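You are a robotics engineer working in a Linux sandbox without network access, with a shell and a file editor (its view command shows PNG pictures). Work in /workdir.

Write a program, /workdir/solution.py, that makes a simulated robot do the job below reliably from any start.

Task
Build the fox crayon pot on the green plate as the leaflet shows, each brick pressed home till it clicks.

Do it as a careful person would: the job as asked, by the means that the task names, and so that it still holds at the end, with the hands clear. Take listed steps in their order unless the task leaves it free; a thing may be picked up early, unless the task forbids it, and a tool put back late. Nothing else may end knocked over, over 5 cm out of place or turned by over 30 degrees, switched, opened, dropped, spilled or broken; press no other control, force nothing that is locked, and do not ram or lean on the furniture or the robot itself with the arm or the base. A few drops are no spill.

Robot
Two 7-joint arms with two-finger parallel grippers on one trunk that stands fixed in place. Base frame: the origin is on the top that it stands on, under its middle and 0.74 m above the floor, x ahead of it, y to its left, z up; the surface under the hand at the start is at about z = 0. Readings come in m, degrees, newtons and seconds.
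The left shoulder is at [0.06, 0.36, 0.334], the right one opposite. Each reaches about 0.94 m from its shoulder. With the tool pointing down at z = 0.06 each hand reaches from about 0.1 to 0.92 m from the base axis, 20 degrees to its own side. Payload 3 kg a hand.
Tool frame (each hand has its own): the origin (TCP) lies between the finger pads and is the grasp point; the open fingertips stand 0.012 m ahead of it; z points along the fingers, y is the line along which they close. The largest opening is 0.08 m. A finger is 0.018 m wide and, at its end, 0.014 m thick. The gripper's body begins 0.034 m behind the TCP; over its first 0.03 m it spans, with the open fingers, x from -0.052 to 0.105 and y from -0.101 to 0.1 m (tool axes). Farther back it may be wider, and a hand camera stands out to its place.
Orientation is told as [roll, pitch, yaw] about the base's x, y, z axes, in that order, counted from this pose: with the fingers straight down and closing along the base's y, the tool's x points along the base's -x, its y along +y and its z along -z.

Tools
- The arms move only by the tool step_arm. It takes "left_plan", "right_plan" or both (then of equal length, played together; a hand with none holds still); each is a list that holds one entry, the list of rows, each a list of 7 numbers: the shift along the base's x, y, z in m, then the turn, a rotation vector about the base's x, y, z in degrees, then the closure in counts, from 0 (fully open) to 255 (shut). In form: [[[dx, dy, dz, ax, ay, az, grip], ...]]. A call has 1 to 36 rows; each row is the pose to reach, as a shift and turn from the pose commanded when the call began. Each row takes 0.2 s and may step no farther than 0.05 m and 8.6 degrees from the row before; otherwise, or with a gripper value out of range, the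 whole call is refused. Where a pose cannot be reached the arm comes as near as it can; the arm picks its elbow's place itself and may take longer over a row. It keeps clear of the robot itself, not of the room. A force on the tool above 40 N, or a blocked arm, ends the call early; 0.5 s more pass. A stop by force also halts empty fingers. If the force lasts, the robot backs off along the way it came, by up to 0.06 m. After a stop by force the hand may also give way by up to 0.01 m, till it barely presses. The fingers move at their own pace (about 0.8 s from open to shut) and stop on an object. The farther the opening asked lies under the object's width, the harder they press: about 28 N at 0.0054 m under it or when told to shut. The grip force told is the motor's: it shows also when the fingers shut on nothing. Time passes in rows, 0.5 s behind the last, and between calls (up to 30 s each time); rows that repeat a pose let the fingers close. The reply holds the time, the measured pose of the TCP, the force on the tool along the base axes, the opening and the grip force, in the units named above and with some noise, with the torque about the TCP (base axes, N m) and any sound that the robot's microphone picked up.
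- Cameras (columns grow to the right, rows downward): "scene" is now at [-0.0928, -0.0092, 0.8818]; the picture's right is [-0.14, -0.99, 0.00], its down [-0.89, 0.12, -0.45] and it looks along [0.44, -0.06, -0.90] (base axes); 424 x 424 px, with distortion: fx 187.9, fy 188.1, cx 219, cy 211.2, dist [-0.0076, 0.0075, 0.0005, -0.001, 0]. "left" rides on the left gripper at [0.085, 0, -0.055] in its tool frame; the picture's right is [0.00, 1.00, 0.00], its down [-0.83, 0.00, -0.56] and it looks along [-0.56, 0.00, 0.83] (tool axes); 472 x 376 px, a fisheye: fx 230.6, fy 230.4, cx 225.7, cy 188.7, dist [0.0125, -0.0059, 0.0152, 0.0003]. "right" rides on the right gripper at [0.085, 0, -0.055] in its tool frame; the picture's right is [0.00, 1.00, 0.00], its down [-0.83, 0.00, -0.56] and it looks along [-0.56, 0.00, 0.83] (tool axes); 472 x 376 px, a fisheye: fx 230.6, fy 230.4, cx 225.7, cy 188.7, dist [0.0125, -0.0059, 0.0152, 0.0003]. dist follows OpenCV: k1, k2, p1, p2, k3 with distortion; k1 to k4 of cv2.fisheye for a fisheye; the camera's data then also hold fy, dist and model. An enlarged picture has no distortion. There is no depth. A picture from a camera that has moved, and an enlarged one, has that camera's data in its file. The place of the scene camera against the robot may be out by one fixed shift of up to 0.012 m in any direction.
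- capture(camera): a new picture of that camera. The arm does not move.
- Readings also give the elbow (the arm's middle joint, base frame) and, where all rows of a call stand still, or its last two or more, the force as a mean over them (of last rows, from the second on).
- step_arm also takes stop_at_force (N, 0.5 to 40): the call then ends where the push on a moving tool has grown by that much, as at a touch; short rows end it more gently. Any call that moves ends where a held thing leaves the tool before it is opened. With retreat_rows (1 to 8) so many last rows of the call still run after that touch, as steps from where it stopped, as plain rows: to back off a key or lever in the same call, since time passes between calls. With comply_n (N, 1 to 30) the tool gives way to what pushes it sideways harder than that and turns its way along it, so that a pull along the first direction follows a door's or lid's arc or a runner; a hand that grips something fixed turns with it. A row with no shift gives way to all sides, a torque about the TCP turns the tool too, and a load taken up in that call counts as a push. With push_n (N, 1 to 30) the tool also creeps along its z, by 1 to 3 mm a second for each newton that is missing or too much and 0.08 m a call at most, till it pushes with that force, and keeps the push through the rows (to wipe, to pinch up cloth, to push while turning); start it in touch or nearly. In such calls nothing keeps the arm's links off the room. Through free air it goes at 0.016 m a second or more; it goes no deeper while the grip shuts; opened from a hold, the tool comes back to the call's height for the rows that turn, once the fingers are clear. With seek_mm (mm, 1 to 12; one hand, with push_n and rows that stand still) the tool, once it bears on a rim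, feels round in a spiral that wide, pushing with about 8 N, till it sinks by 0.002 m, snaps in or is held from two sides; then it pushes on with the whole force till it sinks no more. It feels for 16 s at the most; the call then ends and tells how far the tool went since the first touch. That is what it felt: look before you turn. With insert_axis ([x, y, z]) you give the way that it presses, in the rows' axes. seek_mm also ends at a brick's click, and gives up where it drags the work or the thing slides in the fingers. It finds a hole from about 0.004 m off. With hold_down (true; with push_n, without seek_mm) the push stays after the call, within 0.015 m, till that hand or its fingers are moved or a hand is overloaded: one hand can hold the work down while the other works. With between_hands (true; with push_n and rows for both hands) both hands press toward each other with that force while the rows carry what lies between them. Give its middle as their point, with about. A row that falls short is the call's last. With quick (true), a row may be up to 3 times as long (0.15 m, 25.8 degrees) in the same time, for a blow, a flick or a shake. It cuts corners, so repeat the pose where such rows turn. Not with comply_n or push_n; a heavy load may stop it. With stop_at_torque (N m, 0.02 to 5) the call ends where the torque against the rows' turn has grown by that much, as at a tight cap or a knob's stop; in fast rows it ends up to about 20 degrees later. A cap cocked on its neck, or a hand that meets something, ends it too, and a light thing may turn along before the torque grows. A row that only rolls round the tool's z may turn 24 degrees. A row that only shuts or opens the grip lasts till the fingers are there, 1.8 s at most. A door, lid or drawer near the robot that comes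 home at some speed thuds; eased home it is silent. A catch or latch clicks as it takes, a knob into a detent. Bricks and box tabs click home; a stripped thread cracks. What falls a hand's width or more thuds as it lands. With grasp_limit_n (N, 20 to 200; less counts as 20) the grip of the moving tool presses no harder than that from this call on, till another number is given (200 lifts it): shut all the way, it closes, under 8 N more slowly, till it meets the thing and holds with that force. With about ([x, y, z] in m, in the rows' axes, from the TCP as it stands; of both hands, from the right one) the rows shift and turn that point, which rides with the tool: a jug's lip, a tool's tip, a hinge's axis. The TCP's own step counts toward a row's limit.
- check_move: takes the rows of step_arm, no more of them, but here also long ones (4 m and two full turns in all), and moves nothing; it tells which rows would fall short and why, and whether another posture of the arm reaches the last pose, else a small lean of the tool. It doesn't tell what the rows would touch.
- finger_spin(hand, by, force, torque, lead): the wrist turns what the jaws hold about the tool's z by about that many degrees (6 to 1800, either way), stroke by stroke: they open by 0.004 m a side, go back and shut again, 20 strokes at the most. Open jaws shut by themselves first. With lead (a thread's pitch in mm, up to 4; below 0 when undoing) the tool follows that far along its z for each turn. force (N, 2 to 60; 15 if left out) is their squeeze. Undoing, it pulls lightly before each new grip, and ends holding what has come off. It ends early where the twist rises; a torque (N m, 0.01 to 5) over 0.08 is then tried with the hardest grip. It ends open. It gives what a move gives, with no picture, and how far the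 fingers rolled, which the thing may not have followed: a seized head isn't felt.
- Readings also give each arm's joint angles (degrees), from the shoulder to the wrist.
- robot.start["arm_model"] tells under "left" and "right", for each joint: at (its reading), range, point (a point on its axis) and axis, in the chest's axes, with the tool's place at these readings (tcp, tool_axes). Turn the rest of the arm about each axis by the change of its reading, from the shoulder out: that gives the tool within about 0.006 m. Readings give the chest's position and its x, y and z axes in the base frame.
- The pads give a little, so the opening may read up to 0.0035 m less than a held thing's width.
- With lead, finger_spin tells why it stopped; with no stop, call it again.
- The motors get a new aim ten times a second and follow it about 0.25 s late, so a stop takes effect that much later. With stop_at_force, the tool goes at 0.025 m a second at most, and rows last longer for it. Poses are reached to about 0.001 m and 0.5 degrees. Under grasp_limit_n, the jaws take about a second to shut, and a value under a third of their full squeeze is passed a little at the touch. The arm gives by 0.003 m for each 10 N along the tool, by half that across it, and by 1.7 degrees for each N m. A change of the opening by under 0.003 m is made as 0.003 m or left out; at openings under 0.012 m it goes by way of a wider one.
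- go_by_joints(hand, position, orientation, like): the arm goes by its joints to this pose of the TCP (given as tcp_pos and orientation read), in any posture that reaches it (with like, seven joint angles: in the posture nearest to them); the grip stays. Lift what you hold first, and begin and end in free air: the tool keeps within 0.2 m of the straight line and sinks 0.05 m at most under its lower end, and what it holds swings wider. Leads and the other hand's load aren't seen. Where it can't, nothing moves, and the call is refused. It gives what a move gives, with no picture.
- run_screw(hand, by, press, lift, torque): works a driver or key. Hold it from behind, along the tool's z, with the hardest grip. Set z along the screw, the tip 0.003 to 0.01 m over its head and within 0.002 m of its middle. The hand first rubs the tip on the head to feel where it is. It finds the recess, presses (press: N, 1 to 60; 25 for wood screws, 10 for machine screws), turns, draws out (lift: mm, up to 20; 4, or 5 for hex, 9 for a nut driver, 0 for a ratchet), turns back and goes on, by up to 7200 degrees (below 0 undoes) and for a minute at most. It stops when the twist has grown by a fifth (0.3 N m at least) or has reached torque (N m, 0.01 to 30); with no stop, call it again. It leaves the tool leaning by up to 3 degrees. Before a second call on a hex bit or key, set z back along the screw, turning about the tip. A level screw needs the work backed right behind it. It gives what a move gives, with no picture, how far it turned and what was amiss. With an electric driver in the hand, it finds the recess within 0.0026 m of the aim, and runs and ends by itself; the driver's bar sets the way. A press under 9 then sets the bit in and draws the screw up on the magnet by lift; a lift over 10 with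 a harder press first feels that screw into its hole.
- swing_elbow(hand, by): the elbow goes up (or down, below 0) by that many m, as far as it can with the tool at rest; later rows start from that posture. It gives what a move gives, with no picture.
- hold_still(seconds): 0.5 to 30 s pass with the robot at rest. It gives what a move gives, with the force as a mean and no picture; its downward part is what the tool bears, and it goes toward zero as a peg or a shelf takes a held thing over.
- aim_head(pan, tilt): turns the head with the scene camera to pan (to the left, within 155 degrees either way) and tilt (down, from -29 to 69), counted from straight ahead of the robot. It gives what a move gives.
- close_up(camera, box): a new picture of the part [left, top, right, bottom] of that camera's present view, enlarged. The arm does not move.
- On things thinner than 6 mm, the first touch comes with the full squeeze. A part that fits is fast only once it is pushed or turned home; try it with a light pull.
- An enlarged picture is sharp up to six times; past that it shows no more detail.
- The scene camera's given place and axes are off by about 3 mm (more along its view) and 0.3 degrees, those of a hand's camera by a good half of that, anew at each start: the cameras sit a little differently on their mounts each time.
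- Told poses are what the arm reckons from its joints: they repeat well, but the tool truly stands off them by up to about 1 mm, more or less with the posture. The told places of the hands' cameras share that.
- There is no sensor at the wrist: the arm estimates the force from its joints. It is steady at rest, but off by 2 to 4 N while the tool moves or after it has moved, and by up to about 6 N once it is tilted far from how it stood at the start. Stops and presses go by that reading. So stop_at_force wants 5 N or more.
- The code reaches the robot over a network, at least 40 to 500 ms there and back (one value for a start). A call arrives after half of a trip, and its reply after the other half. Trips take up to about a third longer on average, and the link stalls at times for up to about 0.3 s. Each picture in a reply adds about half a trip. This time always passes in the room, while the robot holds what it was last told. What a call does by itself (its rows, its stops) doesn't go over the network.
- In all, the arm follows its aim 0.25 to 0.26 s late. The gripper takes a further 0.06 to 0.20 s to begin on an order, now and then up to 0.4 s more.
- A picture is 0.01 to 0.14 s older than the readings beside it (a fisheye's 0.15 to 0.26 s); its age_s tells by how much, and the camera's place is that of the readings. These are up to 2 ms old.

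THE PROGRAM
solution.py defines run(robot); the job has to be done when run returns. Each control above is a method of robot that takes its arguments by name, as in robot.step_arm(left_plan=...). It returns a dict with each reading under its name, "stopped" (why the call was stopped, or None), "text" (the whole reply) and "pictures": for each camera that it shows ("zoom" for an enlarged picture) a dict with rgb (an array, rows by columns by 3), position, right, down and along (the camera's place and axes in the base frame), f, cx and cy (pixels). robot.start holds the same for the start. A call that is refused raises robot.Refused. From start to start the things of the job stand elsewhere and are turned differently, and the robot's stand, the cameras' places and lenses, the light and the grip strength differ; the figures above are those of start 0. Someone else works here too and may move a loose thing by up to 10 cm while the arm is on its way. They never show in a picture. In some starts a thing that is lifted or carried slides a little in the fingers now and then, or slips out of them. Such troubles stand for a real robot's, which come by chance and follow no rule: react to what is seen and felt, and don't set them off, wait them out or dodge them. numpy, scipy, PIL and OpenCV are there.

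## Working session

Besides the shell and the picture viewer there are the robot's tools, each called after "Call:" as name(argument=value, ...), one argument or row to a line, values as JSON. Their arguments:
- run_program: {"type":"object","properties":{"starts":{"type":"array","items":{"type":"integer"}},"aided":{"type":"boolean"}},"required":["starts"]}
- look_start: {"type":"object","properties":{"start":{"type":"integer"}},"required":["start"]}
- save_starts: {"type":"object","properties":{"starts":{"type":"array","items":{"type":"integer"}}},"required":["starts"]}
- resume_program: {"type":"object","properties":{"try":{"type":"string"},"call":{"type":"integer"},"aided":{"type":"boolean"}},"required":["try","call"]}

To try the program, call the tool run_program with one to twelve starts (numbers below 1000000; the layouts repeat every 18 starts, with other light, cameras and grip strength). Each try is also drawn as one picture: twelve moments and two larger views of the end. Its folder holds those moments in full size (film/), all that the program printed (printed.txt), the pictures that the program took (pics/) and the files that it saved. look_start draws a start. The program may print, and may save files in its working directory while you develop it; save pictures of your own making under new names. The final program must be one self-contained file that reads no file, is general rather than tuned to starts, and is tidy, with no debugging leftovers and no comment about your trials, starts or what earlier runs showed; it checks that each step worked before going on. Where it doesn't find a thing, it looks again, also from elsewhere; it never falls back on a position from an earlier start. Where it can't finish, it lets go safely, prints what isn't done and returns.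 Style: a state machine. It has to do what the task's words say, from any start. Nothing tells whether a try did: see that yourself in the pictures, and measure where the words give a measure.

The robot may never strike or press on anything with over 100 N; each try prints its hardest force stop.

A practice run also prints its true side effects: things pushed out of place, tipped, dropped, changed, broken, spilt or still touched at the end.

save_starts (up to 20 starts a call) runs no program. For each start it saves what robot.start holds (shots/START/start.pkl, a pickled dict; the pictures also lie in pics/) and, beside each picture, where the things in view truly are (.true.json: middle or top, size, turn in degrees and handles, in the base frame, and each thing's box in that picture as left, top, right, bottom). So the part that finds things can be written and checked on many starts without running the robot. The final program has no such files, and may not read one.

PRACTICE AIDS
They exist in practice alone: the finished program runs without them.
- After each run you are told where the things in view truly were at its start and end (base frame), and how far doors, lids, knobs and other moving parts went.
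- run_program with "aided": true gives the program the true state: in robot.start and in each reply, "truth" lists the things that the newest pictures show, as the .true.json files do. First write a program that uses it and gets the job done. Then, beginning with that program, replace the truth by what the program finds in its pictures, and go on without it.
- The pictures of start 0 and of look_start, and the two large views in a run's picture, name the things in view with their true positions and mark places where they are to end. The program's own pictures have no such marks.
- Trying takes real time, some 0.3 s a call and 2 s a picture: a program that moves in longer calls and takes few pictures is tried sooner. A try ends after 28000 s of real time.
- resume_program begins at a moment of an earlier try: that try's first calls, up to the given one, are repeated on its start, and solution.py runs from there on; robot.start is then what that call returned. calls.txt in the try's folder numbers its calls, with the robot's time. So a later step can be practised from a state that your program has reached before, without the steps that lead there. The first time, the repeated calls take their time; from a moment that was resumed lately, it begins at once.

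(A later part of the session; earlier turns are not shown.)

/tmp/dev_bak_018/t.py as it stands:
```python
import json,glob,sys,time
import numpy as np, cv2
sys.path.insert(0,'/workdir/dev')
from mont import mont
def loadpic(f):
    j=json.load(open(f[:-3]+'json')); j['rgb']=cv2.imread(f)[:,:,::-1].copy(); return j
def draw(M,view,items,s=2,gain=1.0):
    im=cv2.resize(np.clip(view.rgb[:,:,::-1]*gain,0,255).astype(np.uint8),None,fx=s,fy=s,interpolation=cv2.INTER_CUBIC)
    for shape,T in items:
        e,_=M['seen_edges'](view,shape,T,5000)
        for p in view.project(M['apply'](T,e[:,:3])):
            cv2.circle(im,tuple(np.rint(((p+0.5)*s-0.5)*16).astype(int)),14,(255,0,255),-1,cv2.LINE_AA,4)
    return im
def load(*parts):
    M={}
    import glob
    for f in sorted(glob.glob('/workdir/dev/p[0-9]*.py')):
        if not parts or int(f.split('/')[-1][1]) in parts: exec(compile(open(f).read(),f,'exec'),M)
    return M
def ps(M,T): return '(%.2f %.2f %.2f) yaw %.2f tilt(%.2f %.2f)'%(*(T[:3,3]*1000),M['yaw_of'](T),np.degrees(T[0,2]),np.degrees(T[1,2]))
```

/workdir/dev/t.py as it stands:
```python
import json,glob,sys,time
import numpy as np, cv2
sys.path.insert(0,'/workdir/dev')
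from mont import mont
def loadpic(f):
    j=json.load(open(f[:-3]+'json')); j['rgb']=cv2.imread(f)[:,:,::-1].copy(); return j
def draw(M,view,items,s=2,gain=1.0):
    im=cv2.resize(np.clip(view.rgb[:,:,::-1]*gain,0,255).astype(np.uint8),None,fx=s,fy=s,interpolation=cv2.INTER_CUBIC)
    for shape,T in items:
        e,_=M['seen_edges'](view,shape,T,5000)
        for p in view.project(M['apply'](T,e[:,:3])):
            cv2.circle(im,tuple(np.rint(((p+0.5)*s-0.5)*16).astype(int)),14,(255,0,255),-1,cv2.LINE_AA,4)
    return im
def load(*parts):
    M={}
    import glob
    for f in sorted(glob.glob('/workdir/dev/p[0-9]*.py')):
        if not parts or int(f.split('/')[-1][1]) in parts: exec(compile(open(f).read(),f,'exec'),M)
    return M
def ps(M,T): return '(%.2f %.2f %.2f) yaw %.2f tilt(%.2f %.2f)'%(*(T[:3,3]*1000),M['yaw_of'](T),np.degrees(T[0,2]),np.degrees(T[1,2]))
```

```bash
cd /workdir/dev; cat p4_arm.py; cat b9.py | head -60
```

```text
# ---------------------------------------------------------------- the arms

TOOL_DOWN = np.diag([-1.0, 1.0, -1.0])
FINGERTIP = 0.012
FULL_OPENING = 0.08
FINGER_PARTS = [(0.0, 0.014, 0.009, -0.007, FINGERTIP), (0.006, 0.021, 0.010, -0.017, -0.007),
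                (0.008, 0.027, 0.011, -0.034, -0.017)]
HAND_BODY = [([-0.026, -0.104, -0.06], [0.026, 0.104, -0.032]), ([-0.036, -0.107, -0.13], [0.036, 0.107, -0.06]),
             ([-0.045, -0.019, -0.085], [-0.025, 0.019, -0.036]), ([-0.055, -0.019, -0.085], [-0.025, 0.019, -0.046])]
HAND_CAMERA = ([0.063, -0.017, -0.09], [0.107, 0.017, -0.043])


def corners_of(boxes):
    return np.array([corner for box in boxes for corner in product(*zip(*box))])


HAND_CORNERS = corners_of(HAND_BODY + [HAND_CAMERA])


def tool_pose(position, yaw, pitch=0.0):
    return pose(position, turn=rotation([0, 0, yaw]) @ rotation([0, pitch, 0]) @ TOOL_DOWN)


def tool_yaw(frame):
    return np.degrees(np.arctan2(-frame[0, 1], frame[1, 1]))


def finger_boxes(closed, opened):
    """The room that the fingers sweep between two openings, as (low, high) boxes in the tool's axes."""
    boxes = []
    for inner, outer, half, back, front in FINGER_PARTS:
        boxes.append(([-half, closed / 2 + inner, back], [half, opened / 2 + outer, front]))
        boxes.append(([-half, -opened / 2 - outer, back], [half, -closed / 2 - inner, front]))
    return boxes


class Arm:
    """One arm with its hand camera. Both arms keep the newest readings, and the clicks less the pops, in one dict."""

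    def __init__(self, robot, side, readings):
        self.robot, self.side, self.readings = robot, side, readings
        self.sign = 1 if side == "left" else -1
        self.shoulder = np.array(robot.start["chest position"]) + robot.start["arm_model"][side]["point"][0]
        self.lens = robot.start["pictures"][side]
        axes = np.array([self.lens["right"], self.lens["down"], self.lens["along"]])
        self.camera = np.linalg.inv(self.pose) @ pose(self.lens["position"], turn=axes.T)
        self.mount_error = np.zeros(3)
        self.aim = self.pose
        self.grip = 0

    def reading(self, name):
        return self.readings[f"{self.side}_{name}"]

    @property
    def pose(self):
        turn = Rotation.from_euler("xyz", self.reading("orientation"), degrees=True).as_matrix()
        return pose(self.reading("tcp_pos"), turn=turn @ TOOL_DOWN)

    @property
    def opening(self):
        return self.reading("gripper_width")

    def bearing(self, place):
        """The level distance and the direction (degrees) of a place from the shoulder."""
        x, y = place[:2] - self.shoulder[:2]
        return np.hypot(x, y), np.degrees(np.arctan2(y, x))

    def winding(self, tool):
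        """How far (degrees) the wrist is wound from the middle of its range."""
        return wrap(tool_yaw(tool) - self.bearing(tool[:3, 3])[1] + self.sign * 45)

    def spin(self, start, end):
        """The turn about the vertical from one pose to the other, the way that the wrist can go."""
        return self.winding(end) - self.winding(start) + self.bearing(end[:3, 3])[1] - self.bearing(start[:3, 3])[1]

    def wrist(self, tool):
        """About where the forearm ends."""
        axis = tool[:3, 2]
        flange = tool[:3, 3] - 0.207 * axis
        outward = (flange - self.shoulder) * [1, 1, 0]
        return flange - 0.088 * unit(outward - (outward @ axis) * axis)

    def stretch(self, tool):
        return np.linalg.norm(self.wrist(tool) - self.shoulder)

    def unfolded(self, tool, least=0.24):
        """The pose shifted away from the shoulder till the elbow is clear of its limit."""
        outward = unit((tool[:3, 3] - self.shoulder) * [1, 1, 0])
        while self.stretch(tool) < least:
            tool = moved(tool, 0.005 * outward)
        return tool

    def gap_to_other(self, tool):
        """The level way from the other arm's base to this arm's wrist."""
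        return (apply(tool, (0, 0, -0.25)) - self.shoulder * [1, -1, 1]) * [1, 1, 0]

    def clear_of_other(self, tool):
        """The pose shifted till the wrist can pass the other arm's shoulder."""
        gap = self.gap_to_other(tool)
        return moved(tool, max(0.0, 0.27 - np.linalg.norm(gap)) * unit(gap))

    def path(self, start, targets, pace, turn_pace=6.9):
        """Poses through the targets, no more than a pace apart."""
        poses = []
        for end in targets:
            spin = self.spin(start, end)
            lean = turn_between(start, moved(end, turn=(0, 0, -spin)))
            shift = end[:3, 3] - start[:3, 3]
            least = min(self.stretch(start), self.stretch(end), 0.24) - 0.01
            angle = np.hypot(spin, np.linalg.norm(lean))
            count = int(np.ceil(max(np.linalg.norm(shift) / pace, angle / turn_pace) - 0.01))
            poses += [self.unfolded(moved(moved(start, shift * part, lean * part), turn=(0, 0, spin * part)), least)
                      for part in np.linspace(0, 1, count + 1)[1:]]
            start = end
        return poses

    def rows(self, poses):
        return [(each - self.aim)[:3, 3].tolist() + turn_between(self.aim, each).tolist() + [self.grip]
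                for each in poses]

    def note(self, reply, aim):
        """Takes in the reply to a move toward an aim; False if it was stopped."""
        self.readings.update(reply)
        heard = str(reply.get("heard"))
        self.readings["clicks"] += heard.count("click") - heard.count("pop")
        self.aim = self.pose if reply["stopped"] else aim
        st(self, reply)  #DBG
        return not reply["stopped"]

    def step(self, poses, **options):
        """Plays a row for each pose, or more where it is too far for one; False if that was stopped."""
        queue = []
        for start, end in zip([self.aim] + poses, poses):
            shift, turn = end[:3, 3] - start[:3, 3], turn_between(start, end)
            count = 1 + int(max(np.linalg.norm(shift) / 0.048, np.linalg.norm(turn) / 7.05))
            queue += [moved(start, shift * part, turn * part) for part in np.linspace(0, 1, count + 1)[1:]]
        while queue:
            turns = [np.linalg.norm(turn_between(self.aim, each)) for each in queue[:36]]
            count = next((index for index, turn in enumerate(turns) if turn > 118), 36)
            batch, queue = queue[:count], queue[count:]
            if not self.note(self.robot.step_arm(**{f"{self.side}_plan": [self.rows(batch)]}, **options), batch[-1]):
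                return False
        return True

    def arrived(self):
        miss, skew = self.pose[:3, 3] - self.aim[:3, 3], turn_between(self.aim, self.pose)
        there = np.linalg.norm(miss) < 0.003 and np.linalg.norm(skew) < 2
        self.aim = moved(self.aim, 0.3 * miss, 0.3 * skew) if there else self.pose
        return there

    def move(self, *targets, pace=0.04, **options):
        """Goes through the poses in free air and settles; False if it was stopped or fell short."""
        return self.step(self.path(self.aim, targets, pace) + [targets[-1]] * 2, **options) and self.arrived()

    def move_by_joints(self, tool):
        """Goes to the pose in the posture that has the elbow in line with shoulder and hand; False if it cannot."""
        like = np.array(self.reading("joint angles"))
        like[::2] = -self.sign * self.bearing(tool[:3, 3])[1], 0, 0, self.sign * self.winding(tool) - 45
        angles = Rotation.from_matrix(tool[:3, :3] @ TOOL_DOWN).as_euler("xyz", degrees=True)
        before = self.reading("joint angles"), self.readings["clock"]  #DBG
        try:
            reply = self.robot.go_by_joints(hand=self.side, position=tool[:3, 3].tolist(),
                                            orientation=angles.tolist(), like=like.tolist())
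        except self.robot.Refused:
            log("   joints REFUSED", self.side, before)  #DBG
            return False
        log("   joints", self.side, before[0], "->", reply[f"{self.side}_joint angles"], "%.1fs" % (reply["clock"] - before[1]))  #DBG
        return self.note(reply, tool) and self.arrived()

    def straighten(self, *elsewhere):
        """Takes out the twist that the arm gathers from move to move, here in free air or else at another pose."""
        twisted = np.abs(self.reading("joint angles"))[[2, 4]].max() > 15
        return not twisted or any(map(self.move_by_joints, (self.aim, *elsewhere))) or not self.readings["stopped"]

    def reaches(self, *targets):
        """Whether the arm could go through the poses; the rows' turns are counted on past half a turn."""
        poses = self.path(self.aim, targets, 0.15, 45)[:36] or [self.aim]
        spins = np.cumsum([self.spin(*pair) for pair in zip([self.aim] + poses, poses)])
        rows = self.rows(poses)
        for row, spin in zip(rows, spins):
            turn = np.array(row[3:6])
            if abs(turn[2] - spin) > 180:
                row[3:6] = map(float, turn - 360 * unit(turn))
        text = self.robot.check_move(**{f"{self.side}_plan": [rows]})["text"]
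        if "fall short" in text: log("   check", self.side, ps(targets[-1]), len(rows), text[:400])  #DBG
        return "fall short" not in text

    def aim_fingers(self, opening):
        """Sets the opening that the next rows ask for."""
        self.grip = int(round(255 * np.clip(1 - opening / FULL_OPENING, 0, 1)))

    def set_fingers(self, opening):
        self.aim_fingers(opening)
        self.step([self.aim])

    def solids(self):
        """The parts of the hand that stand in its camera's way."""
        boxes = finger_boxes(self.opening, self.opening) + HAND_BODY[:1]
        return [moved_planes(self.pose, box_planes(*box)) for box in boxes]

    def look_at(self, centre, radius):
        """An enlarged picture of a ball of room, as far as the camera sees it."""
        camera = self.pose @ self.camera
        sight = unit(centre - camera[:3, 3])
        across = unit(np.cross(camera[:3, 1], sight))
        rim = centre + radius * np.array([across, -across, np.cross(sight, across), np.cross(across, sight)])
        seen = apply(np.linalg.inv(camera), rim)
        angles = np.arctan2(np.hypot(seen[:, 0], seen[:, 1]), seen[:, 2])
        pixels = [self.lens["cx"], self.lens["cy"]] + self.lens["f"] * angles[:, None] * unit(seen[:, :2])
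        height, width = np.shape(self.lens["rgb"])[:2]
        low = np.clip(pixels.min(0), (30, 0), (width - 70, height - 70))
        high = np.clip(pixels.max(0), low + 40, (width - 30, height - 30))
        reply = self.robot.close_up(camera=self.side, box=[int(value) for value in (*low, *high)])
        view = View(reply["pictures"]["zoom"], self.solids())
        view.eye -= self.pose[:3, :3] @ self.mount_error
        return view
from t import *
import pickle,re
from collections import Counter
M=load(1,2,3,4,5); M['log']=lambda *a:None; M['ps']=lambda T: ps(M,T); M['st']=lambda *a:None
globals().update({k:v for k,v in M.items() if k not in('ps','log')})
class R: pass
robot=R(); robot.start=pickle.load(open(sorted(glob.glob('/workdir/shots/*/start.pkl'))[0],'rb'))
arms=[Arm(robot,s,dict(robot.start)) for s in ('left','right')]
def scene_of(f):
    d=pickle.load(open(f,'rb')); s=Scene(); s.work=d['work']; s.count=d['count']; s.bricks=[Brick(*b) for b in d['bricks']]; s.leaflet=Leaflet(*d['leaflet']); s.middle_y=d['middle']; return s,d
def frame_of(x,y,z,yaw,tx,ty,sign=1):
    zx,zy=np.sin(np.radians([tx,ty])); Z=np.array([zx,zy,sign*np.sqrt(max(0,1-zx*zx-zy*zy))])
    h=np.array([np.cos(np.radians(yaw)),np.sin(np.radians(yaw)),0]); n=np.cross(UP,h); X=unit(np.cross(n,Z)); X*=np.sign(X@h)
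    return pose(np.array([x,y,z])/1000,turn=np.c_[X,np.cross(Z,X),Z])
def why(s,b):
    c=Counter(); pts=s.obstacles(b.middle,[b])
    for a in arms:
        for h in holds(b):
            T=b.frame@h.tool
            r='strain' if strain(a,T)==np.inf else 'wrist' if not s.wrist_is_clear(a,T) else 'head' if headroom(T,h.width+.006,min(b.shape.lowest(b.frame),.008))<0 else 'room' if not s.pick_opening(b,h,pts) else 'ok'
            c[a.side,r]+=1
    return dict(c)
if __name__=='__main__':
  for f,kind,fr in (('024_start21/387_confirm.pkl','round',(222.9,265.4,14,-63.4,64.0,25.9)),('024_start5/374_confirm.pkl','square',(371.0,-59.4,48.6,-154.1,36.1,-4.8))):
    s,d=scene_of('/workdir/runs/'+f); b=Brick(kind,frame_of(*fr),0.8,[np.eye(5)[0]]); s.bricks.append(b)
    t=time.time(); print(why(s,b),time.time()-t)
```

```bash
cd /workdir/runs; f=047_start82/log.txt; n=$(grep -n '^NEXT' $f | tail -1 | cut -d: -f1); tail -n +$n $f | grep -v 'would fall short' | cut -c1-200 | head -90; echo; tail -n +$n $f | grep 'would fall short' | head -4 | cut -c1-400
```

```text
NEXT step 10: blue round brick at studs (6, 3) 
> choose 2254s
> inspect 2254s
   joints right [69.3, -8.4, -16.9, 139.3, -3.3, 48.8, 2.5] -> [-31.0, -33.8, 0.1, 141.2, 0.4, 72.7, -30.9] 3.7s
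   joints left [-12.0, -20.4, 17.5, 167.0, 5.7, 67.9, -4.9] -> [2.5, -19.5, 1.2, 167.0, 0.3, 67.6, -0.3] 1.3s
inspect [('blue', 'round', '(191.88 346.66 4.67) y41.95 t(1.28 0.72)', np.float64(0.84))]
> choose 2262s
   joints left [2.5, -34.3, 1.1, 160.7, 0.4, 88.6, -0.5] -> [-23.9, -38.0, 0.0, 144.0, 0.4, 74.3, -23.9] 1.6s
> grasp 2264s
grasp right MOVES blue round hold (3.59 -3.59 22.88) y135.00 t(17.39 -17.39) w 31.7 open 40.7 stretch 0.663 wind 53
   close (190.98 347.02 5.79) y41.75 t(0.38 0.03) 0.86 [-0.9  0.4  1.1]
> set_down 2272s
set_down (180.00 10.00 7.00) y-62.94 t(0.00 0.00)
       1848.1 right [0.1788, 0.0064, 0.054] miss 24.2 F [-0.6, 1.4, -0.3] w 0.0314   [72.1, 21.6, -0.1, 166.8, 0.0, -33.0, -0.1]
> set_down 2283s
set_down (180.00 10.00 7.00) y-62.94 t(0.00 0.00)
> choose 2299s
> inspect 2301s
   joints right [22.2, -5.4, 51.1, 152.5, 8.2, 31.3, -6.2] -> [67.9, -3.3, 4.2, 152.5, 0.5, 30.8, -0.5] 2.2s
inspect [('blue', 'round', '(174.57 -4.31 0.25) y26.96 t(-0.06 -0.91)', np.float64(0.9))]
> choose 2309s
> grasp 2311s
grasp right builds blue round hold (-3.18 -3.18 30.50) y45.00 t(0.00 0.00) w 31.7 open 47.7 stretch 0.294 wind -45
   close (175.13 -3.82 -0.34) y27.02 t(0.08 -0.32) 0.90 [ 0.6  0.5 -0.6]
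> carry 2316s
SABOTAGE 16 1.0 True (335.94 -53.22 78.42) y-8.70 t(-0.22 -0.04)
> slipped 2321s
LOST (335.84 -53.12 78.42) y-8.70 t(-0.22 -0.04)
> seek 2322s
      gains 0.75 [-605, -572, -512, -652]
      fallen (272.31 -77.65 21.61) y23.98 t(5.36 1.26) 0.95 [0.   0.97 0.31 0.   0.  ]
      confirm (271.77 -78.68 21.87) y18.86 t(5.55 1.55) 0.95 0.91
FOUND blue round (271.77 -78.68 21.87) y18.86 t(5.55 1.55) tilt 174
> choose 2349s
> inspect 2360s
inspect [('blue', 'round', '(272.40 -78.84 24.84) y21.75 t(6.67 1.89)', np.float64(0.94))]
> choose 2366s
> grasp 2387s
grasp right MOVES blue round hold (-1.23 -0.13 5.80) y5.87 t(-17.97 -1.82) w 31.7 open 47.7 stretch 0.253 wind -82
> set_down 2395s
   joints REFUSED right ([-73.2, -3.6, 144.1, 140.3, 138.7, -28.4, -89.3], 1936.7)
   joints REFUSED right ([-73.2, -3.6, 144.1, 140.3, 138.7, -28.4, -89.3], 1936.7)
ERROR Traceback (most recent call last):
  File "solution.py", line 2152, in run
    state, errors = state(), 0
                    ~~~~~^^
  File "solution.py", line 1937, in set_down
    raise Trouble("there is no free place to put a brick down")
<run_path>.Trouble: there is no free place to put a brick down

> give_up 2442s
   joints REFUSED right ([-73.2, -3.6, 144.1, 140.3, 138.7, -28.4, -89.2], 1951.8)
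   joints REFUSED right ([-73.2, -3.6, 144.1, 140.3, 138.7, -28.4, -89.2], 1951.8)
       1969.5 right [0.2969, -0.0469, 0.0593] miss 0.0 F [-1.2, 1.9, 0.5] w 0.0314  stopped in row 16 (right hand): the force on the tool changed by as much as was asked; the commanded pose now lies o
   joints right [1.5, -54.4, 66.5, 162.0, 54.0, 38.1, 6.0] -> [-31.4, -33.8, 0.8, 141.0, 0.3, 72.8, -31.0] 3.4s

   check right (178.44 5.18 29.88) y-107.94 t(7.48 23.71) 4 right hand would fall short: row 4 (row 4: joint 6 at its end (1 is at the shoulder); short by 0.024 m and 0.0 degrees; another posture of the arm reaches the last pose)
   check right (189.07 38.58 160.00) y-107.92 t(0.00 0.00) 3 right hand would fall short: row 2 (row 2: the arm can't take that pose from this posture; short by 0.006 m and 0.0 degrees; another posture of the arm reaches the last pose)
   check right (178.67 -47.00 27.23) y-66.13 t(19.36 -48.51) 7 right hand would fall short: row 3, 4, 5, 6, 7 (row 3: joint 3, 5 at its end (1 is at the shoulder); short by 0.019 m and 23.0 degrees; another posture of the arm reaches the last pose)
   check right (178.67 -47.00 27.23) y-66.13 t(19.36 -48.51) 8 right hand would fall short: row 3, 4, 5, 6, 7, 8 (row 3: joint 3, 5 at its end (1 is at the shoulder); short by 0.067 m and 16.0 degrees; another posture of the arm reaches the last pose)
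```

```bash
cd /workdir/runs; f=047_start71/log.txt; n=$(grep -n '^NEXT' $f | tail -1 | cut -d: -f1); tail -n +$n $f | grep -v 'would fall short\|^> \|joints' | cut -c1-200 | head -50; ls -t 047_start71 | head -30
```

```text
NEXT step 4: orange long brick at studs (3, 7) 
inspect [('orange', 'long', '(461.94 -105.37 5.09) y116.70 t(-0.23 0.61)', np.float64(0.92))]
grasp right MOVES orange long hold (0.00 0.00 20.20) y0.00 t(0.00 0.00) w 31.7 open 43.7 stretch 0.401 wind 39
   close (461.06 -104.61 5.52) y116.86 t(0.18 -0.09) 0.85 [-0.9  0.8  0.4]
set_down (339.89 -108.12 7.00) y42.00 t(0.00 0.00)
inspect [('orange', 'long', '(339.06 -108.50 5.25) y41.48 t(-0.60 0.52)', np.float64(0.91))]
grasp right MOVES orange long hold (0.00 0.00 20.20) y0.00 t(0.00 0.00) w 31.7 open 47.7 stretch 0.305 wind -46
   close (339.49 -107.92 5.73) y41.57 t(-0.20 -0.04) 0.93 [0.4 0.6 0.5]
set_down (228.55 -62.17 7.00) y60.50 t(0.00 0.00)
inspect [('orange', 'long', '(228.46 -62.17 5.31) y60.29 t(-0.46 0.10)', np.float64(0.9))]
grasp right MOVES orange long hold (0.00 0.00 20.20) y0.00 t(0.00 0.00) w 31.7 open 47.7 stretch 0.273 wind -45
   close (228.85 -61.83 5.75) y60.17 t(-0.18 -0.12) 0.94 [0.4 0.3 0.4]
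set_down (339.49 -107.92 7.00) y42.06 t(0.00 0.00)
inspect [('orange', 'long', '(339.25 -108.40 5.14) y41.90 t(-0.49 0.68)', np.float64(0.91))]
grasp right MOVES orange long hold (0.00 0.00 20.20) y0.00 t(0.00 0.00) w 31.7 open 47.7 stretch 0.306 wind -45
   close (339.59 -107.51 5.77) y41.95 t(-0.22 0.00) 0.93 [0.3 0.9 0.6]
set_down (228.85 -61.83 7.00) y60.49 t(0.00 0.00)
inspect [('orange', 'long', '(228.23 -62.13 5.69) y60.28 t(-0.47 0.19)', np.float64(0.89))]
grasp right MOVES orange long hold (0.00 0.00 20.20) y0.00 t(0.00 0.00) w 31.7 open 47.7 stretch 0.273 wind -45
   close (228.52 -61.67 5.57) y60.26 t(-0.17 -0.13) 0.94 [ 0.3  0.5 -0.1]
set_down (339.59 -107.51 7.00) y42.10 t(0.00 0.00)
inspect [('orange', 'long', '(339.53 -107.99 5.07) y42.03 t(-0.54 0.40)', np.float64(0.91))]
grasp right MOVES orange long hold (0.00 0.00 20.20) y0.00 t(0.00 0.00) w 31.7 open 47.7 stretch 0.305 wind -45
   close (339.81 -107.27 5.73) y42.12 t(-0.24 -0.05) 0.94 [0.3 0.7 0.7]
set_down (228.85 -61.83 7.00) y60.49 t(0.00 0.00)
inspect [('orange', 'long', '(228.92 -62.55 5.34) y60.21 t(-0.41 0.09)', np.float64(0.89))]
grasp right MOVES orange long hold (0.00 0.00 20.20) y0.00 t(0.00 0.00) w 31.7 open 47.7 stretch 0.273 wind -45
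   close (229.15 -62.16 5.64) y60.17 t(-0.19 -0.14) 0.94 [0.2 0.4 0.3]
set_down (339.59 -107.51 7.00) y42.10 t(0.00 0.00)
inspect [('orange', 'long', '(339.23 -108.65 5.09) y41.77 t(-0.54 0.61)', np.float64(0.92))]
grasp right MOVES orange long hold (0.00 0.00 20.20) y0.00 t(0.00 0.00) w 31.7 open 47.7 stretch 0.305 wind -45
   close (339.57 -107.92 5.64) y41.86 t(-0.20 -0.01) 0.94 [0.3 0.7 0.5]
set_down (229.15 -62.16 7.00) y60.41 t(0.00 0.00)
inspect [('orange', 'long', '(227.82 -63.00 5.44) y60.43 t(-0.36 0.18)', np.float64(0.9))]
grasp right MOVES orange long hold (0.00 0.00 20.20) y0.00 t(0.00 0.00) w 31.7 open 47.7 stretch 0.273 wind -45
   close (228.27 -61.94 5.97) y60.36 t(-0.21 -0.13) 0.94 [0.4 1.1 0.5]
set_down (339.59 -107.51 7.00) y42.10 t(0.00 0.00)
inspect [('orange', 'long', '(338.89 -108.52 5.34) y41.86 t(-0.64 0.64)', np.float64(0.92))]
grasp right MOVES orange long hold (0.00 0.00 20.20) y0.00 t(0.00 0.00) w 31.7 open 47.7 stretch 0.305 wind -45
   close (339.09 -108.02 5.68) y41.90 t(-0.23 -0.04) 0.94 [0.2 0.5 0.3]
set_down (229.15 -62.16 7.00) y60.41 t(0.00 0.00)
inspect [('orange', 'long', '(229.16 -62.16 5.56) y60.68 t(-0.47 0.21)', np.float64(0.9))]
grasp right MOVES orange long hold (0.00 0.00 20.20) y0.00 t(0.00 0.00) w 31.7 open 47.7 stretch 0.274 wind -45
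   close (229.55 -61.63 5.83) y60.59 t(-0.18 -0.18) 0.94 [0.4 0.5 0.3]
set_down (339.59 -107.51 7.00) y42.10 t(0.00 0.00)
       857.3 right [0.3399, -0.1069, 0.0289] miss 0.0 F [-1.8, 0.8, 3.0] w 0.0307  stopped in row 5 (right hand): the force on the tool changed by as much as was asked; the commanded pose now lies on 
inspect [('orange', 'long', '(338.89 -108.22 5.25) y41.64 t(-0.71 0.49)', np.float64(0.92))]
grasp right MOVES orange long hold (0.00 0.00 20.20) y0.00 t(0.00 0.00) w 31.7 open 47.7 stretch 0.305 wind -45
   close (339.27 -107.64 5.56) y41.72 t(-0.22 -0.05) 0.94 [0.4 0.6 0.3]
set_down (229.55 -61.63 7.00) y60.40 t(0.00 0.00)
film
log.txt
printed.txt
116_i05.jpg
pics
115_g05.jpg
114_i05.jpg
113_g05.jpg
112_i05.jpg
111_g05.jpg
110_i05.jpg
109_g05.jpg
108_i05.jpg
107_g05.jpg
106_i05.jpg
105_g05.jpg
104_i05.jpg
103_g05.jpg
102_i05.jpg
101_g05.jpg
100_i05.jpg
099_g05.jpg
098_i05.jpg
097_g05.jpg
096_i05.jpg
095_g05.jpg
094_i05.jpg
093_g05.jpg
092_i05.jpg
091_g05.jpg
```

```bash
cd /workdir/runs; f=047_start71/log.txt; grep -v 'would fall short\|^> \|joints\|measure\|gains\|close' $f | cut -c1-170 | sed -n 1,110p; ls 047_start71/film | tail -5
```

```text
find_work (271.81 178.18 -2.05) y-74.19 t(-0.09 -0.11) [np.float64(0.62)]
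      elbow left [-0.018, 0.4249, 0.645] [0.3799, 0.1785, 0.3397]
leaflet (534.05 147.32 0.00) y2.00 t(0.00 0.00) 0.23200000000000018
calibrate left (271.73 177.84 -1.78) y-74.16 t(-0.04 -0.09) 0.9025180641207458
calibrate left (273.25 176.59 -1.69) y-74.12 t(0.09 0.12) 0.8829276158094079
mount [  0.59   0.83   1.74 272.32 177.01]
      elbow left [0.0151, 0.4722, 0.6369] [0.2937, 0.1296, 0.2603]
calibrate right (271.84 176.96 -0.78) y-74.26 t(0.07 -0.34) 0.945504953039895
calibrate right (271.97 177.13 -0.89) y-74.29 t(-0.08 0.02) 0.8316625707678831
mount [ 4.0000e-02 -1.0000e-01  8.3000e-01  2.7188e+02  1.7706e+02]
survey [('blackround', 1), ('blueround', 2), ('brownslope', 2), ('orangelong', 8), ('orangesquare', 3), ('whitelong', 1), ('whiteround', 1), ('whitesquare', 2)]
    orange long (207.13 491.52 4.33) y2.49 t(-7.64 0.04) 0.93 [[0.87, 0.0, 0.0, 0.16, 0.0]]
    orange long (380.31 403.65 4.27) y92.80 t(-0.25 -0.23) 0.92 [[0.9, 0.0, 0.01, 0.11, 0.01]]
    orange long (384.06 -0.00 4.26) y148.59 t(0.21 0.58) 0.91 [[0.98, 0.0, 0.0, 0.03, 0.0], [0.99, 0.0, 0.0, 0.02, 0.0]]
    orange long (440.91 549.47 3.93) y119.63 t(-0.34 0.04) 0.91 [[0.9, 0.0, 0.0, 0.07, 0.0]]
    orange long (341.01 -108.02 4.39) y124.70 t(-0.09 -0.09) 0.90 [[0.86, 0.0, 0.0, 0.18, 0.0], [0.98, 0.0, 0.0, 0.0, 0.0]]
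    white long (318.45 -12.75 6.30) y88.71 t(-0.34 0.66) 0.90 [[0.0, 0.0, 0.0, 0.0, 0.98]]
    orange long (318.40 375.70 3.35) y88.95 t(-0.10 -2.64) 0.88 [[0.97, 0.0, 0.0, 0.04, 0.0]]
    orange long (462.65 -104.92 4.04) y116.97 t(-0.10 -0.20) 0.88 [[0.77, 0.0, 0.01, 0.31, 0.0], [0.94, 0.0, 0.0, 0.05, 0.01]]
    white square (224.20 -63.46 4.54) y12.15 t(0.21 0.49) 0.93 [[0.0, 0.0, 0.0, 0.0, 0.96]]
    orange long (235.99 402.61 4.27) y111.89 t(1.41 0.55) 0.82 [[0.3, 0.0, 0.01, 0.08, 0.35]]
    orange square (472.51 424.71 3.42) y89.02 t(-0.61 -0.10) 0.91 [[0.86, 0.0, 0.04, 0.2, 0.0]]
    orange square (467.26 -20.11 3.02) y-0.40 t(-0.35 0.21) 0.91 [[0.92, 0.0, 0.0, 0.1, 0.0]]
    blue round (139.48 -96.52 0.04) y52.22 t(0.08 0.12) 0.90 [[0.0, 0.9, 0.36, 0.0, 0.01], [0.0, 0.91, 0.32, 0.0, 0.0], [0.0, 0.92, 0.23, 0.0, 0.0], [0.0, 0.91, 0.23, 0.0
    blue round (375.76 314.44 3.60) y72.57 t(-0.50 0.42) 0.89 [[0.0, 0.99, 0.0, 0.0, 0.01], [0.0, 0.99, 0.0, 0.0, 0.01]]
    white round (407.72 -195.34 3.74) y12.55 t(-0.50 0.03) 0.89 [[0.0, 0.0, 0.0, 0.0, 0.9], [0.0, 0.0, 0.0, 0.0, 0.9]]
    white square (225.15 -129.04 3.70) y56.16 t(0.36 0.11) 0.87 [[0.0, 0.0, 0.01, 0.0, 0.91]]
    black round (343.65 492.41 2.73) y5.26 t(-0.59 0.53) 0.85 [[0.0, 0.0, 0.98, 0.0, 0.0]]
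    brown slope (434.87 358.75 4.44) y-86.30 t(-0.54 0.33) 0.89 [[0.0, 0.0, 0.31, 0.91, 0.0]]
    orange square (339.88 -192.63 1.64) y16.75 t(-4.15 -1.01) 0.81 [[0.99, 0.0, 0.0, 0.05, 0.0]]
    brown slope (207.61 541.97 4.15) y28.91 t(-8.02 -0.07) 0.81 [[0.0, 0.0, 0.3, 1.0, 0.0]]
inspect [('white', 'long', '(318.59 -12.41 5.90) y88.77 t(-0.29 0.11)', np.float64(0.9))]
grasp right builds white long hold (0.00 0.00 20.20) y0.00 t(0.00 0.00) w 31.7 open 40.7 stretch 0.359 wind -10
SABOTAGE 0 1.0 True (241.18 168.60 42.20) y-164.60 t(-0.24 -0.27)
LOST (241.08 168.49 42.00) y-164.20 t(-0.22 0.04)
      fallen (241.89 168.34 9.63) y15.84 t(0.26 -0.70) 0.95 [0. 0. 0. 0. 1.]
      confirm (242.17 168.27 9.49) y15.74 t(0.45 -0.66) 0.95 0.94
FOUND white long (242.17 168.27 9.49) y15.74 t(0.45 -0.66) tilt 1
       157.6 left [0.242, 0.1688, 0.0422] miss 2.3 F [-2.1, 1.7, 8.7] w 0.0 click  
DONE step 2: white long brick at studs (4, 2) clicked 160.2
NEXT step 3: white square brick at studs (2, 3) 
       162.2 left [0.2451, 0.1655, 0.0909] miss 170.3 F [0.4, 1.6, -1.1] w 0.0497   [163.6, 44.1, -90.5, 171.6, 81.2, 45.0, -51.0]
   WOUND UP [163.6, 44.1, -90.5, 171.6, 81.2, 45.0, -51.0]
inspect [('white', 'square', '(225.03 -62.32 5.00) y12.29 t(-0.24 0.36)', np.float64(0.89))]
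grasp right builds white square hold (0.00 0.00 20.20) y90.00 t(0.00 0.00) w 31.7 open 47.7 stretch 0.273 wind -4
SABOTAGE 1 0.3 True (235.74 27.71 64.81) y-24.35 t(-11.83 -27.13)
LOST (235.83 27.68 64.79) y-24.35 t(-11.79 -27.04)
      fallen (188.53 105.29 14.47) y178.12 t(1.88 88.11) 0.84 [0.   0.   0.11 0.02 0.68]
      confirm (188.72 104.42 14.96) y178.34 t(1.66 88.34) 0.84 0.84
FOUND white square (188.72 104.42 14.96) y178.34 t(1.66 88.34) tilt 90
inspect [('white', 'square', '(226.12 -129.45 5.87) y56.41 t(-0.18 0.15)', np.float64(0.95))]
grasp right builds white square hold (0.00 0.00 20.20) y0.00 t(0.00 0.00) w 31.7 open 47.7 stretch 0.221 wind -43
       236.6 right [0.2487, 0.2045, 0.0262] miss 2.0 F [1.5, 2.8, 4.0] w 0.0307 click  
DONE step 3: white square brick at studs (2, 3) clicked 239.9
NEXT step 3: white square brick at studs (6, 3) 
inspect [('white', 'square', '(189.06 103.87 16.74) y178.28 t(1.72 88.28)', np.float64(0.95))]
grasp left MOVES white square hold (-0.00 13.85 4.00) y-90.00 t(-0.00 89.97) w 31.7 open 47.7 stretch 0.217 wind 16
set_down (229.66 -61.19 16.10) y-83.73 t(-34.79 -3.60)
inspect [('white', 'square', '(228.49 -61.84 6.05) y3.62 t(-0.11 0.43)', np.float64(0.93))]
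grasp left builds white square hold (0.00 0.00 20.20) y-90.00 t(0.00 0.00) w 31.7 open 47.7 stretch 0.378 wind 27
SABOTAGE 2 1.0 True (265.95 140.11 42.10) y15.70 t(0.14 0.25)
LOST (265.95 140.11 42.10) y15.70 t(0.14 0.25)
      fallen (265.51 138.49 9.99) y105.34 t(-1.47 0.98) 0.92 [0. 0. 0. 0. 1.]
      confirm (265.48 138.55 9.82) y105.40 t(-0.55 -0.12) 0.92 0.91
      confirm (265.36 138.52 28.89) y15.46 t(0.44 0.10) 0.51 0.54
FOUND white square (265.48 138.55 9.82) y105.40 t(-0.55 -0.12) tilt 1
inspect [('white', 'square', '(264.99 138.44 10.81) y105.28 t(-1.11 0.64)', np.float64(0.94))]
grasp left builds white square hold (0.00 0.00 20.20) y180.00 t(0.00 0.00) w 31.7 open 47.7 stretch 0.231 wind 18
       335.6 left [0.267, 0.1417, 0.0298] miss 2.5 F [-0.6, 2.0, 4.6] w 0.0307   
       338.6 left [0.2675, 0.1413, 0.0265] miss 1.7 F [1.1, 0.3, 4.7] w 0.0307 click  
DONE step 3: white square brick at studs (6, 3) clicked 342.1
NEXT step 4: orange square brick at studs (2, 5) 
inspect [('orange', 'square', '(466.27 -19.02 3.99) y-0.39 t(-0.36 0.34)', np.float64(0.89))]
grasp right builds orange square hold (0.00 0.00 20.20) y0.00 t(0.00 0.00) w 31.7 open 47.7 stretch 0.454 wind -85
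SABOTAGE 3 0.7 True (341.42 151.94 65.19) y61.00 t(-13.80 -25.96)
LOST (341.42 151.94 65.19) y61.00 t(-13.80 -25.96)
      fallen (365.72 188.31 13.68) y129.41 t(50.59 39.41) 0.87 [0.62 0.   0.31 0.39 0.  ]
      confirm (366.43 187.96 12.09) y128.65 t(51.33 38.66) 0.87 0.85
      confirm (381.36 199.88 12.58) y-51.59 t(-51.57 -38.42) 0.53 0.61
FOUND orange square (366.43 187.96 12.09) y128.65 t(51.33 38.66) tilt 89
inspect [('orange', 'square', '(339.96 -192.92 3.72) y16.68 t(-4.69 -1.00)', np.float64(0.86))]
grasp right builds orange square hold (0.00 0.00 20.20) y90.00 t(0.00 0.00) w 31.7 open 47.7 stretch 0.247 wind 31
       402.0 right [0.2798, 0.2114, 0.0296] miss 2.7 F [-0.8, 1.0, 6.8] w 0.0307   
       404.9 right [0.2804, 0.2123, 0.0258] miss 1.7 F [0.8, 2.2, 5.3] w 0.0307 click  
DONE step 4: orange square brick at studs (2, 5) clicked 408.1
NEXT step 4: orange long brick at studs (6, 6) 
inspect [('orange', 'long', '(383.83 0.58 5.05) y148.54 t(-0.34 0.38)', np.float64(0.93))]
grasp right builds orange long hold (0.00 0.00 20.20) y0.00 t(0.00 0.00) w 31.7 open 47.7 stretch 0.410 wind 55
SABOTAGE 4 0.5 True (341.46 67.03 67.55) y56.70 t(20.71 32.57)
LOST (341.46 67.03 67.55) y56.70 t(20.71 32.57)
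      fallen (274.74 82.42 26.39) y-109.61 t(0.36 -4.20) 0.83 [0.7  0.   0.15 0.42 0.01]
      confirm (274.40 81.67 26.44) y-109.74 t(0.85 -2.72) 0.83 0.83
      confirm (268.40 79.97 44.52) y69.81 t(69.78 -19.88) 0.64 0.85
FOUND orange long (274.40 81.67 26.44) y-109.74 t(0.85 -2.72) tilt 177
inspect [('orange', 'long', '(341.10 -108.73 5.12) y124.63 t(-0.32 0.39)', np.float64(0.93))]
grasp right builds orange long hold (0.00 0.00 20.20) y0.00 t(0.00 0.00) w 31.7 open 47.7 stretch 0.307 wind 38
       465.5 right [0.3137, 0.157, 0.029] miss 2.8 F [-1.7, -1.4, 6.4] w 0.0307   
       468.5 right [0.3147, 0.1589, 0.0286] miss 5.0 F [-2.5, 0.5, 9.2] w 0.0307   [57.3, 35.1, 6.0, 119.5, -7.9, 25.4, -126.7]
       470.9 right [0.3146, 0.1577, 0.026] miss 2.3 F [0.4, 1.7, 6.9] w 0.0307 click  
DONE step 4: orange long brick at studs (6, 6) clicked 474.0
NEXT step 4: orange long brick at studs (3, 7) 
inspect [('orange', 'long', '(461.94 -105.37 5.09) y116.70 t(-0.23 0.61)', np.float64(0.92))]
grasp right MOVES orange long hold (0.00 0.00 20.20) y0.00 t(0.00 0.00) w 31.7 open 43.7 stretch 0.401 wind 39
set_down (339.89 -108.12 7.00) y42.00 t(0.00 0.00)
inspect [('orange', 'long', '(339.06 -108.50 5.25) y41.48 t(-0.60 0.52)', np.float64(0.91))]
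grasp right MOVES orange long hold (0.00 0.00 20.20) y0.00 t(0.00 0.00) w 31.7 open 47.7 stretch 0.305 wind -46
set_down (228.55 -62.17 7.00) y60.50 t(0.00 0.00)
inspect [('orange', 'long', '(228.46 -62.17 5.31) y60.29 t(-0.46 0.10)', np.float64(0.9))]
grasp right MOVES orange long hold (0.00 0.00 20.20) y0.00 t(0.00 0.00) w 31.7 open 47.7 stretch 0.273 wind -45
set_down (339.49 -107.92 7.00) y42.06 t(0.00 0.00)
07_431s.png
08_612s.png
09_719s.png
10_853s.png
11_970s.png
```

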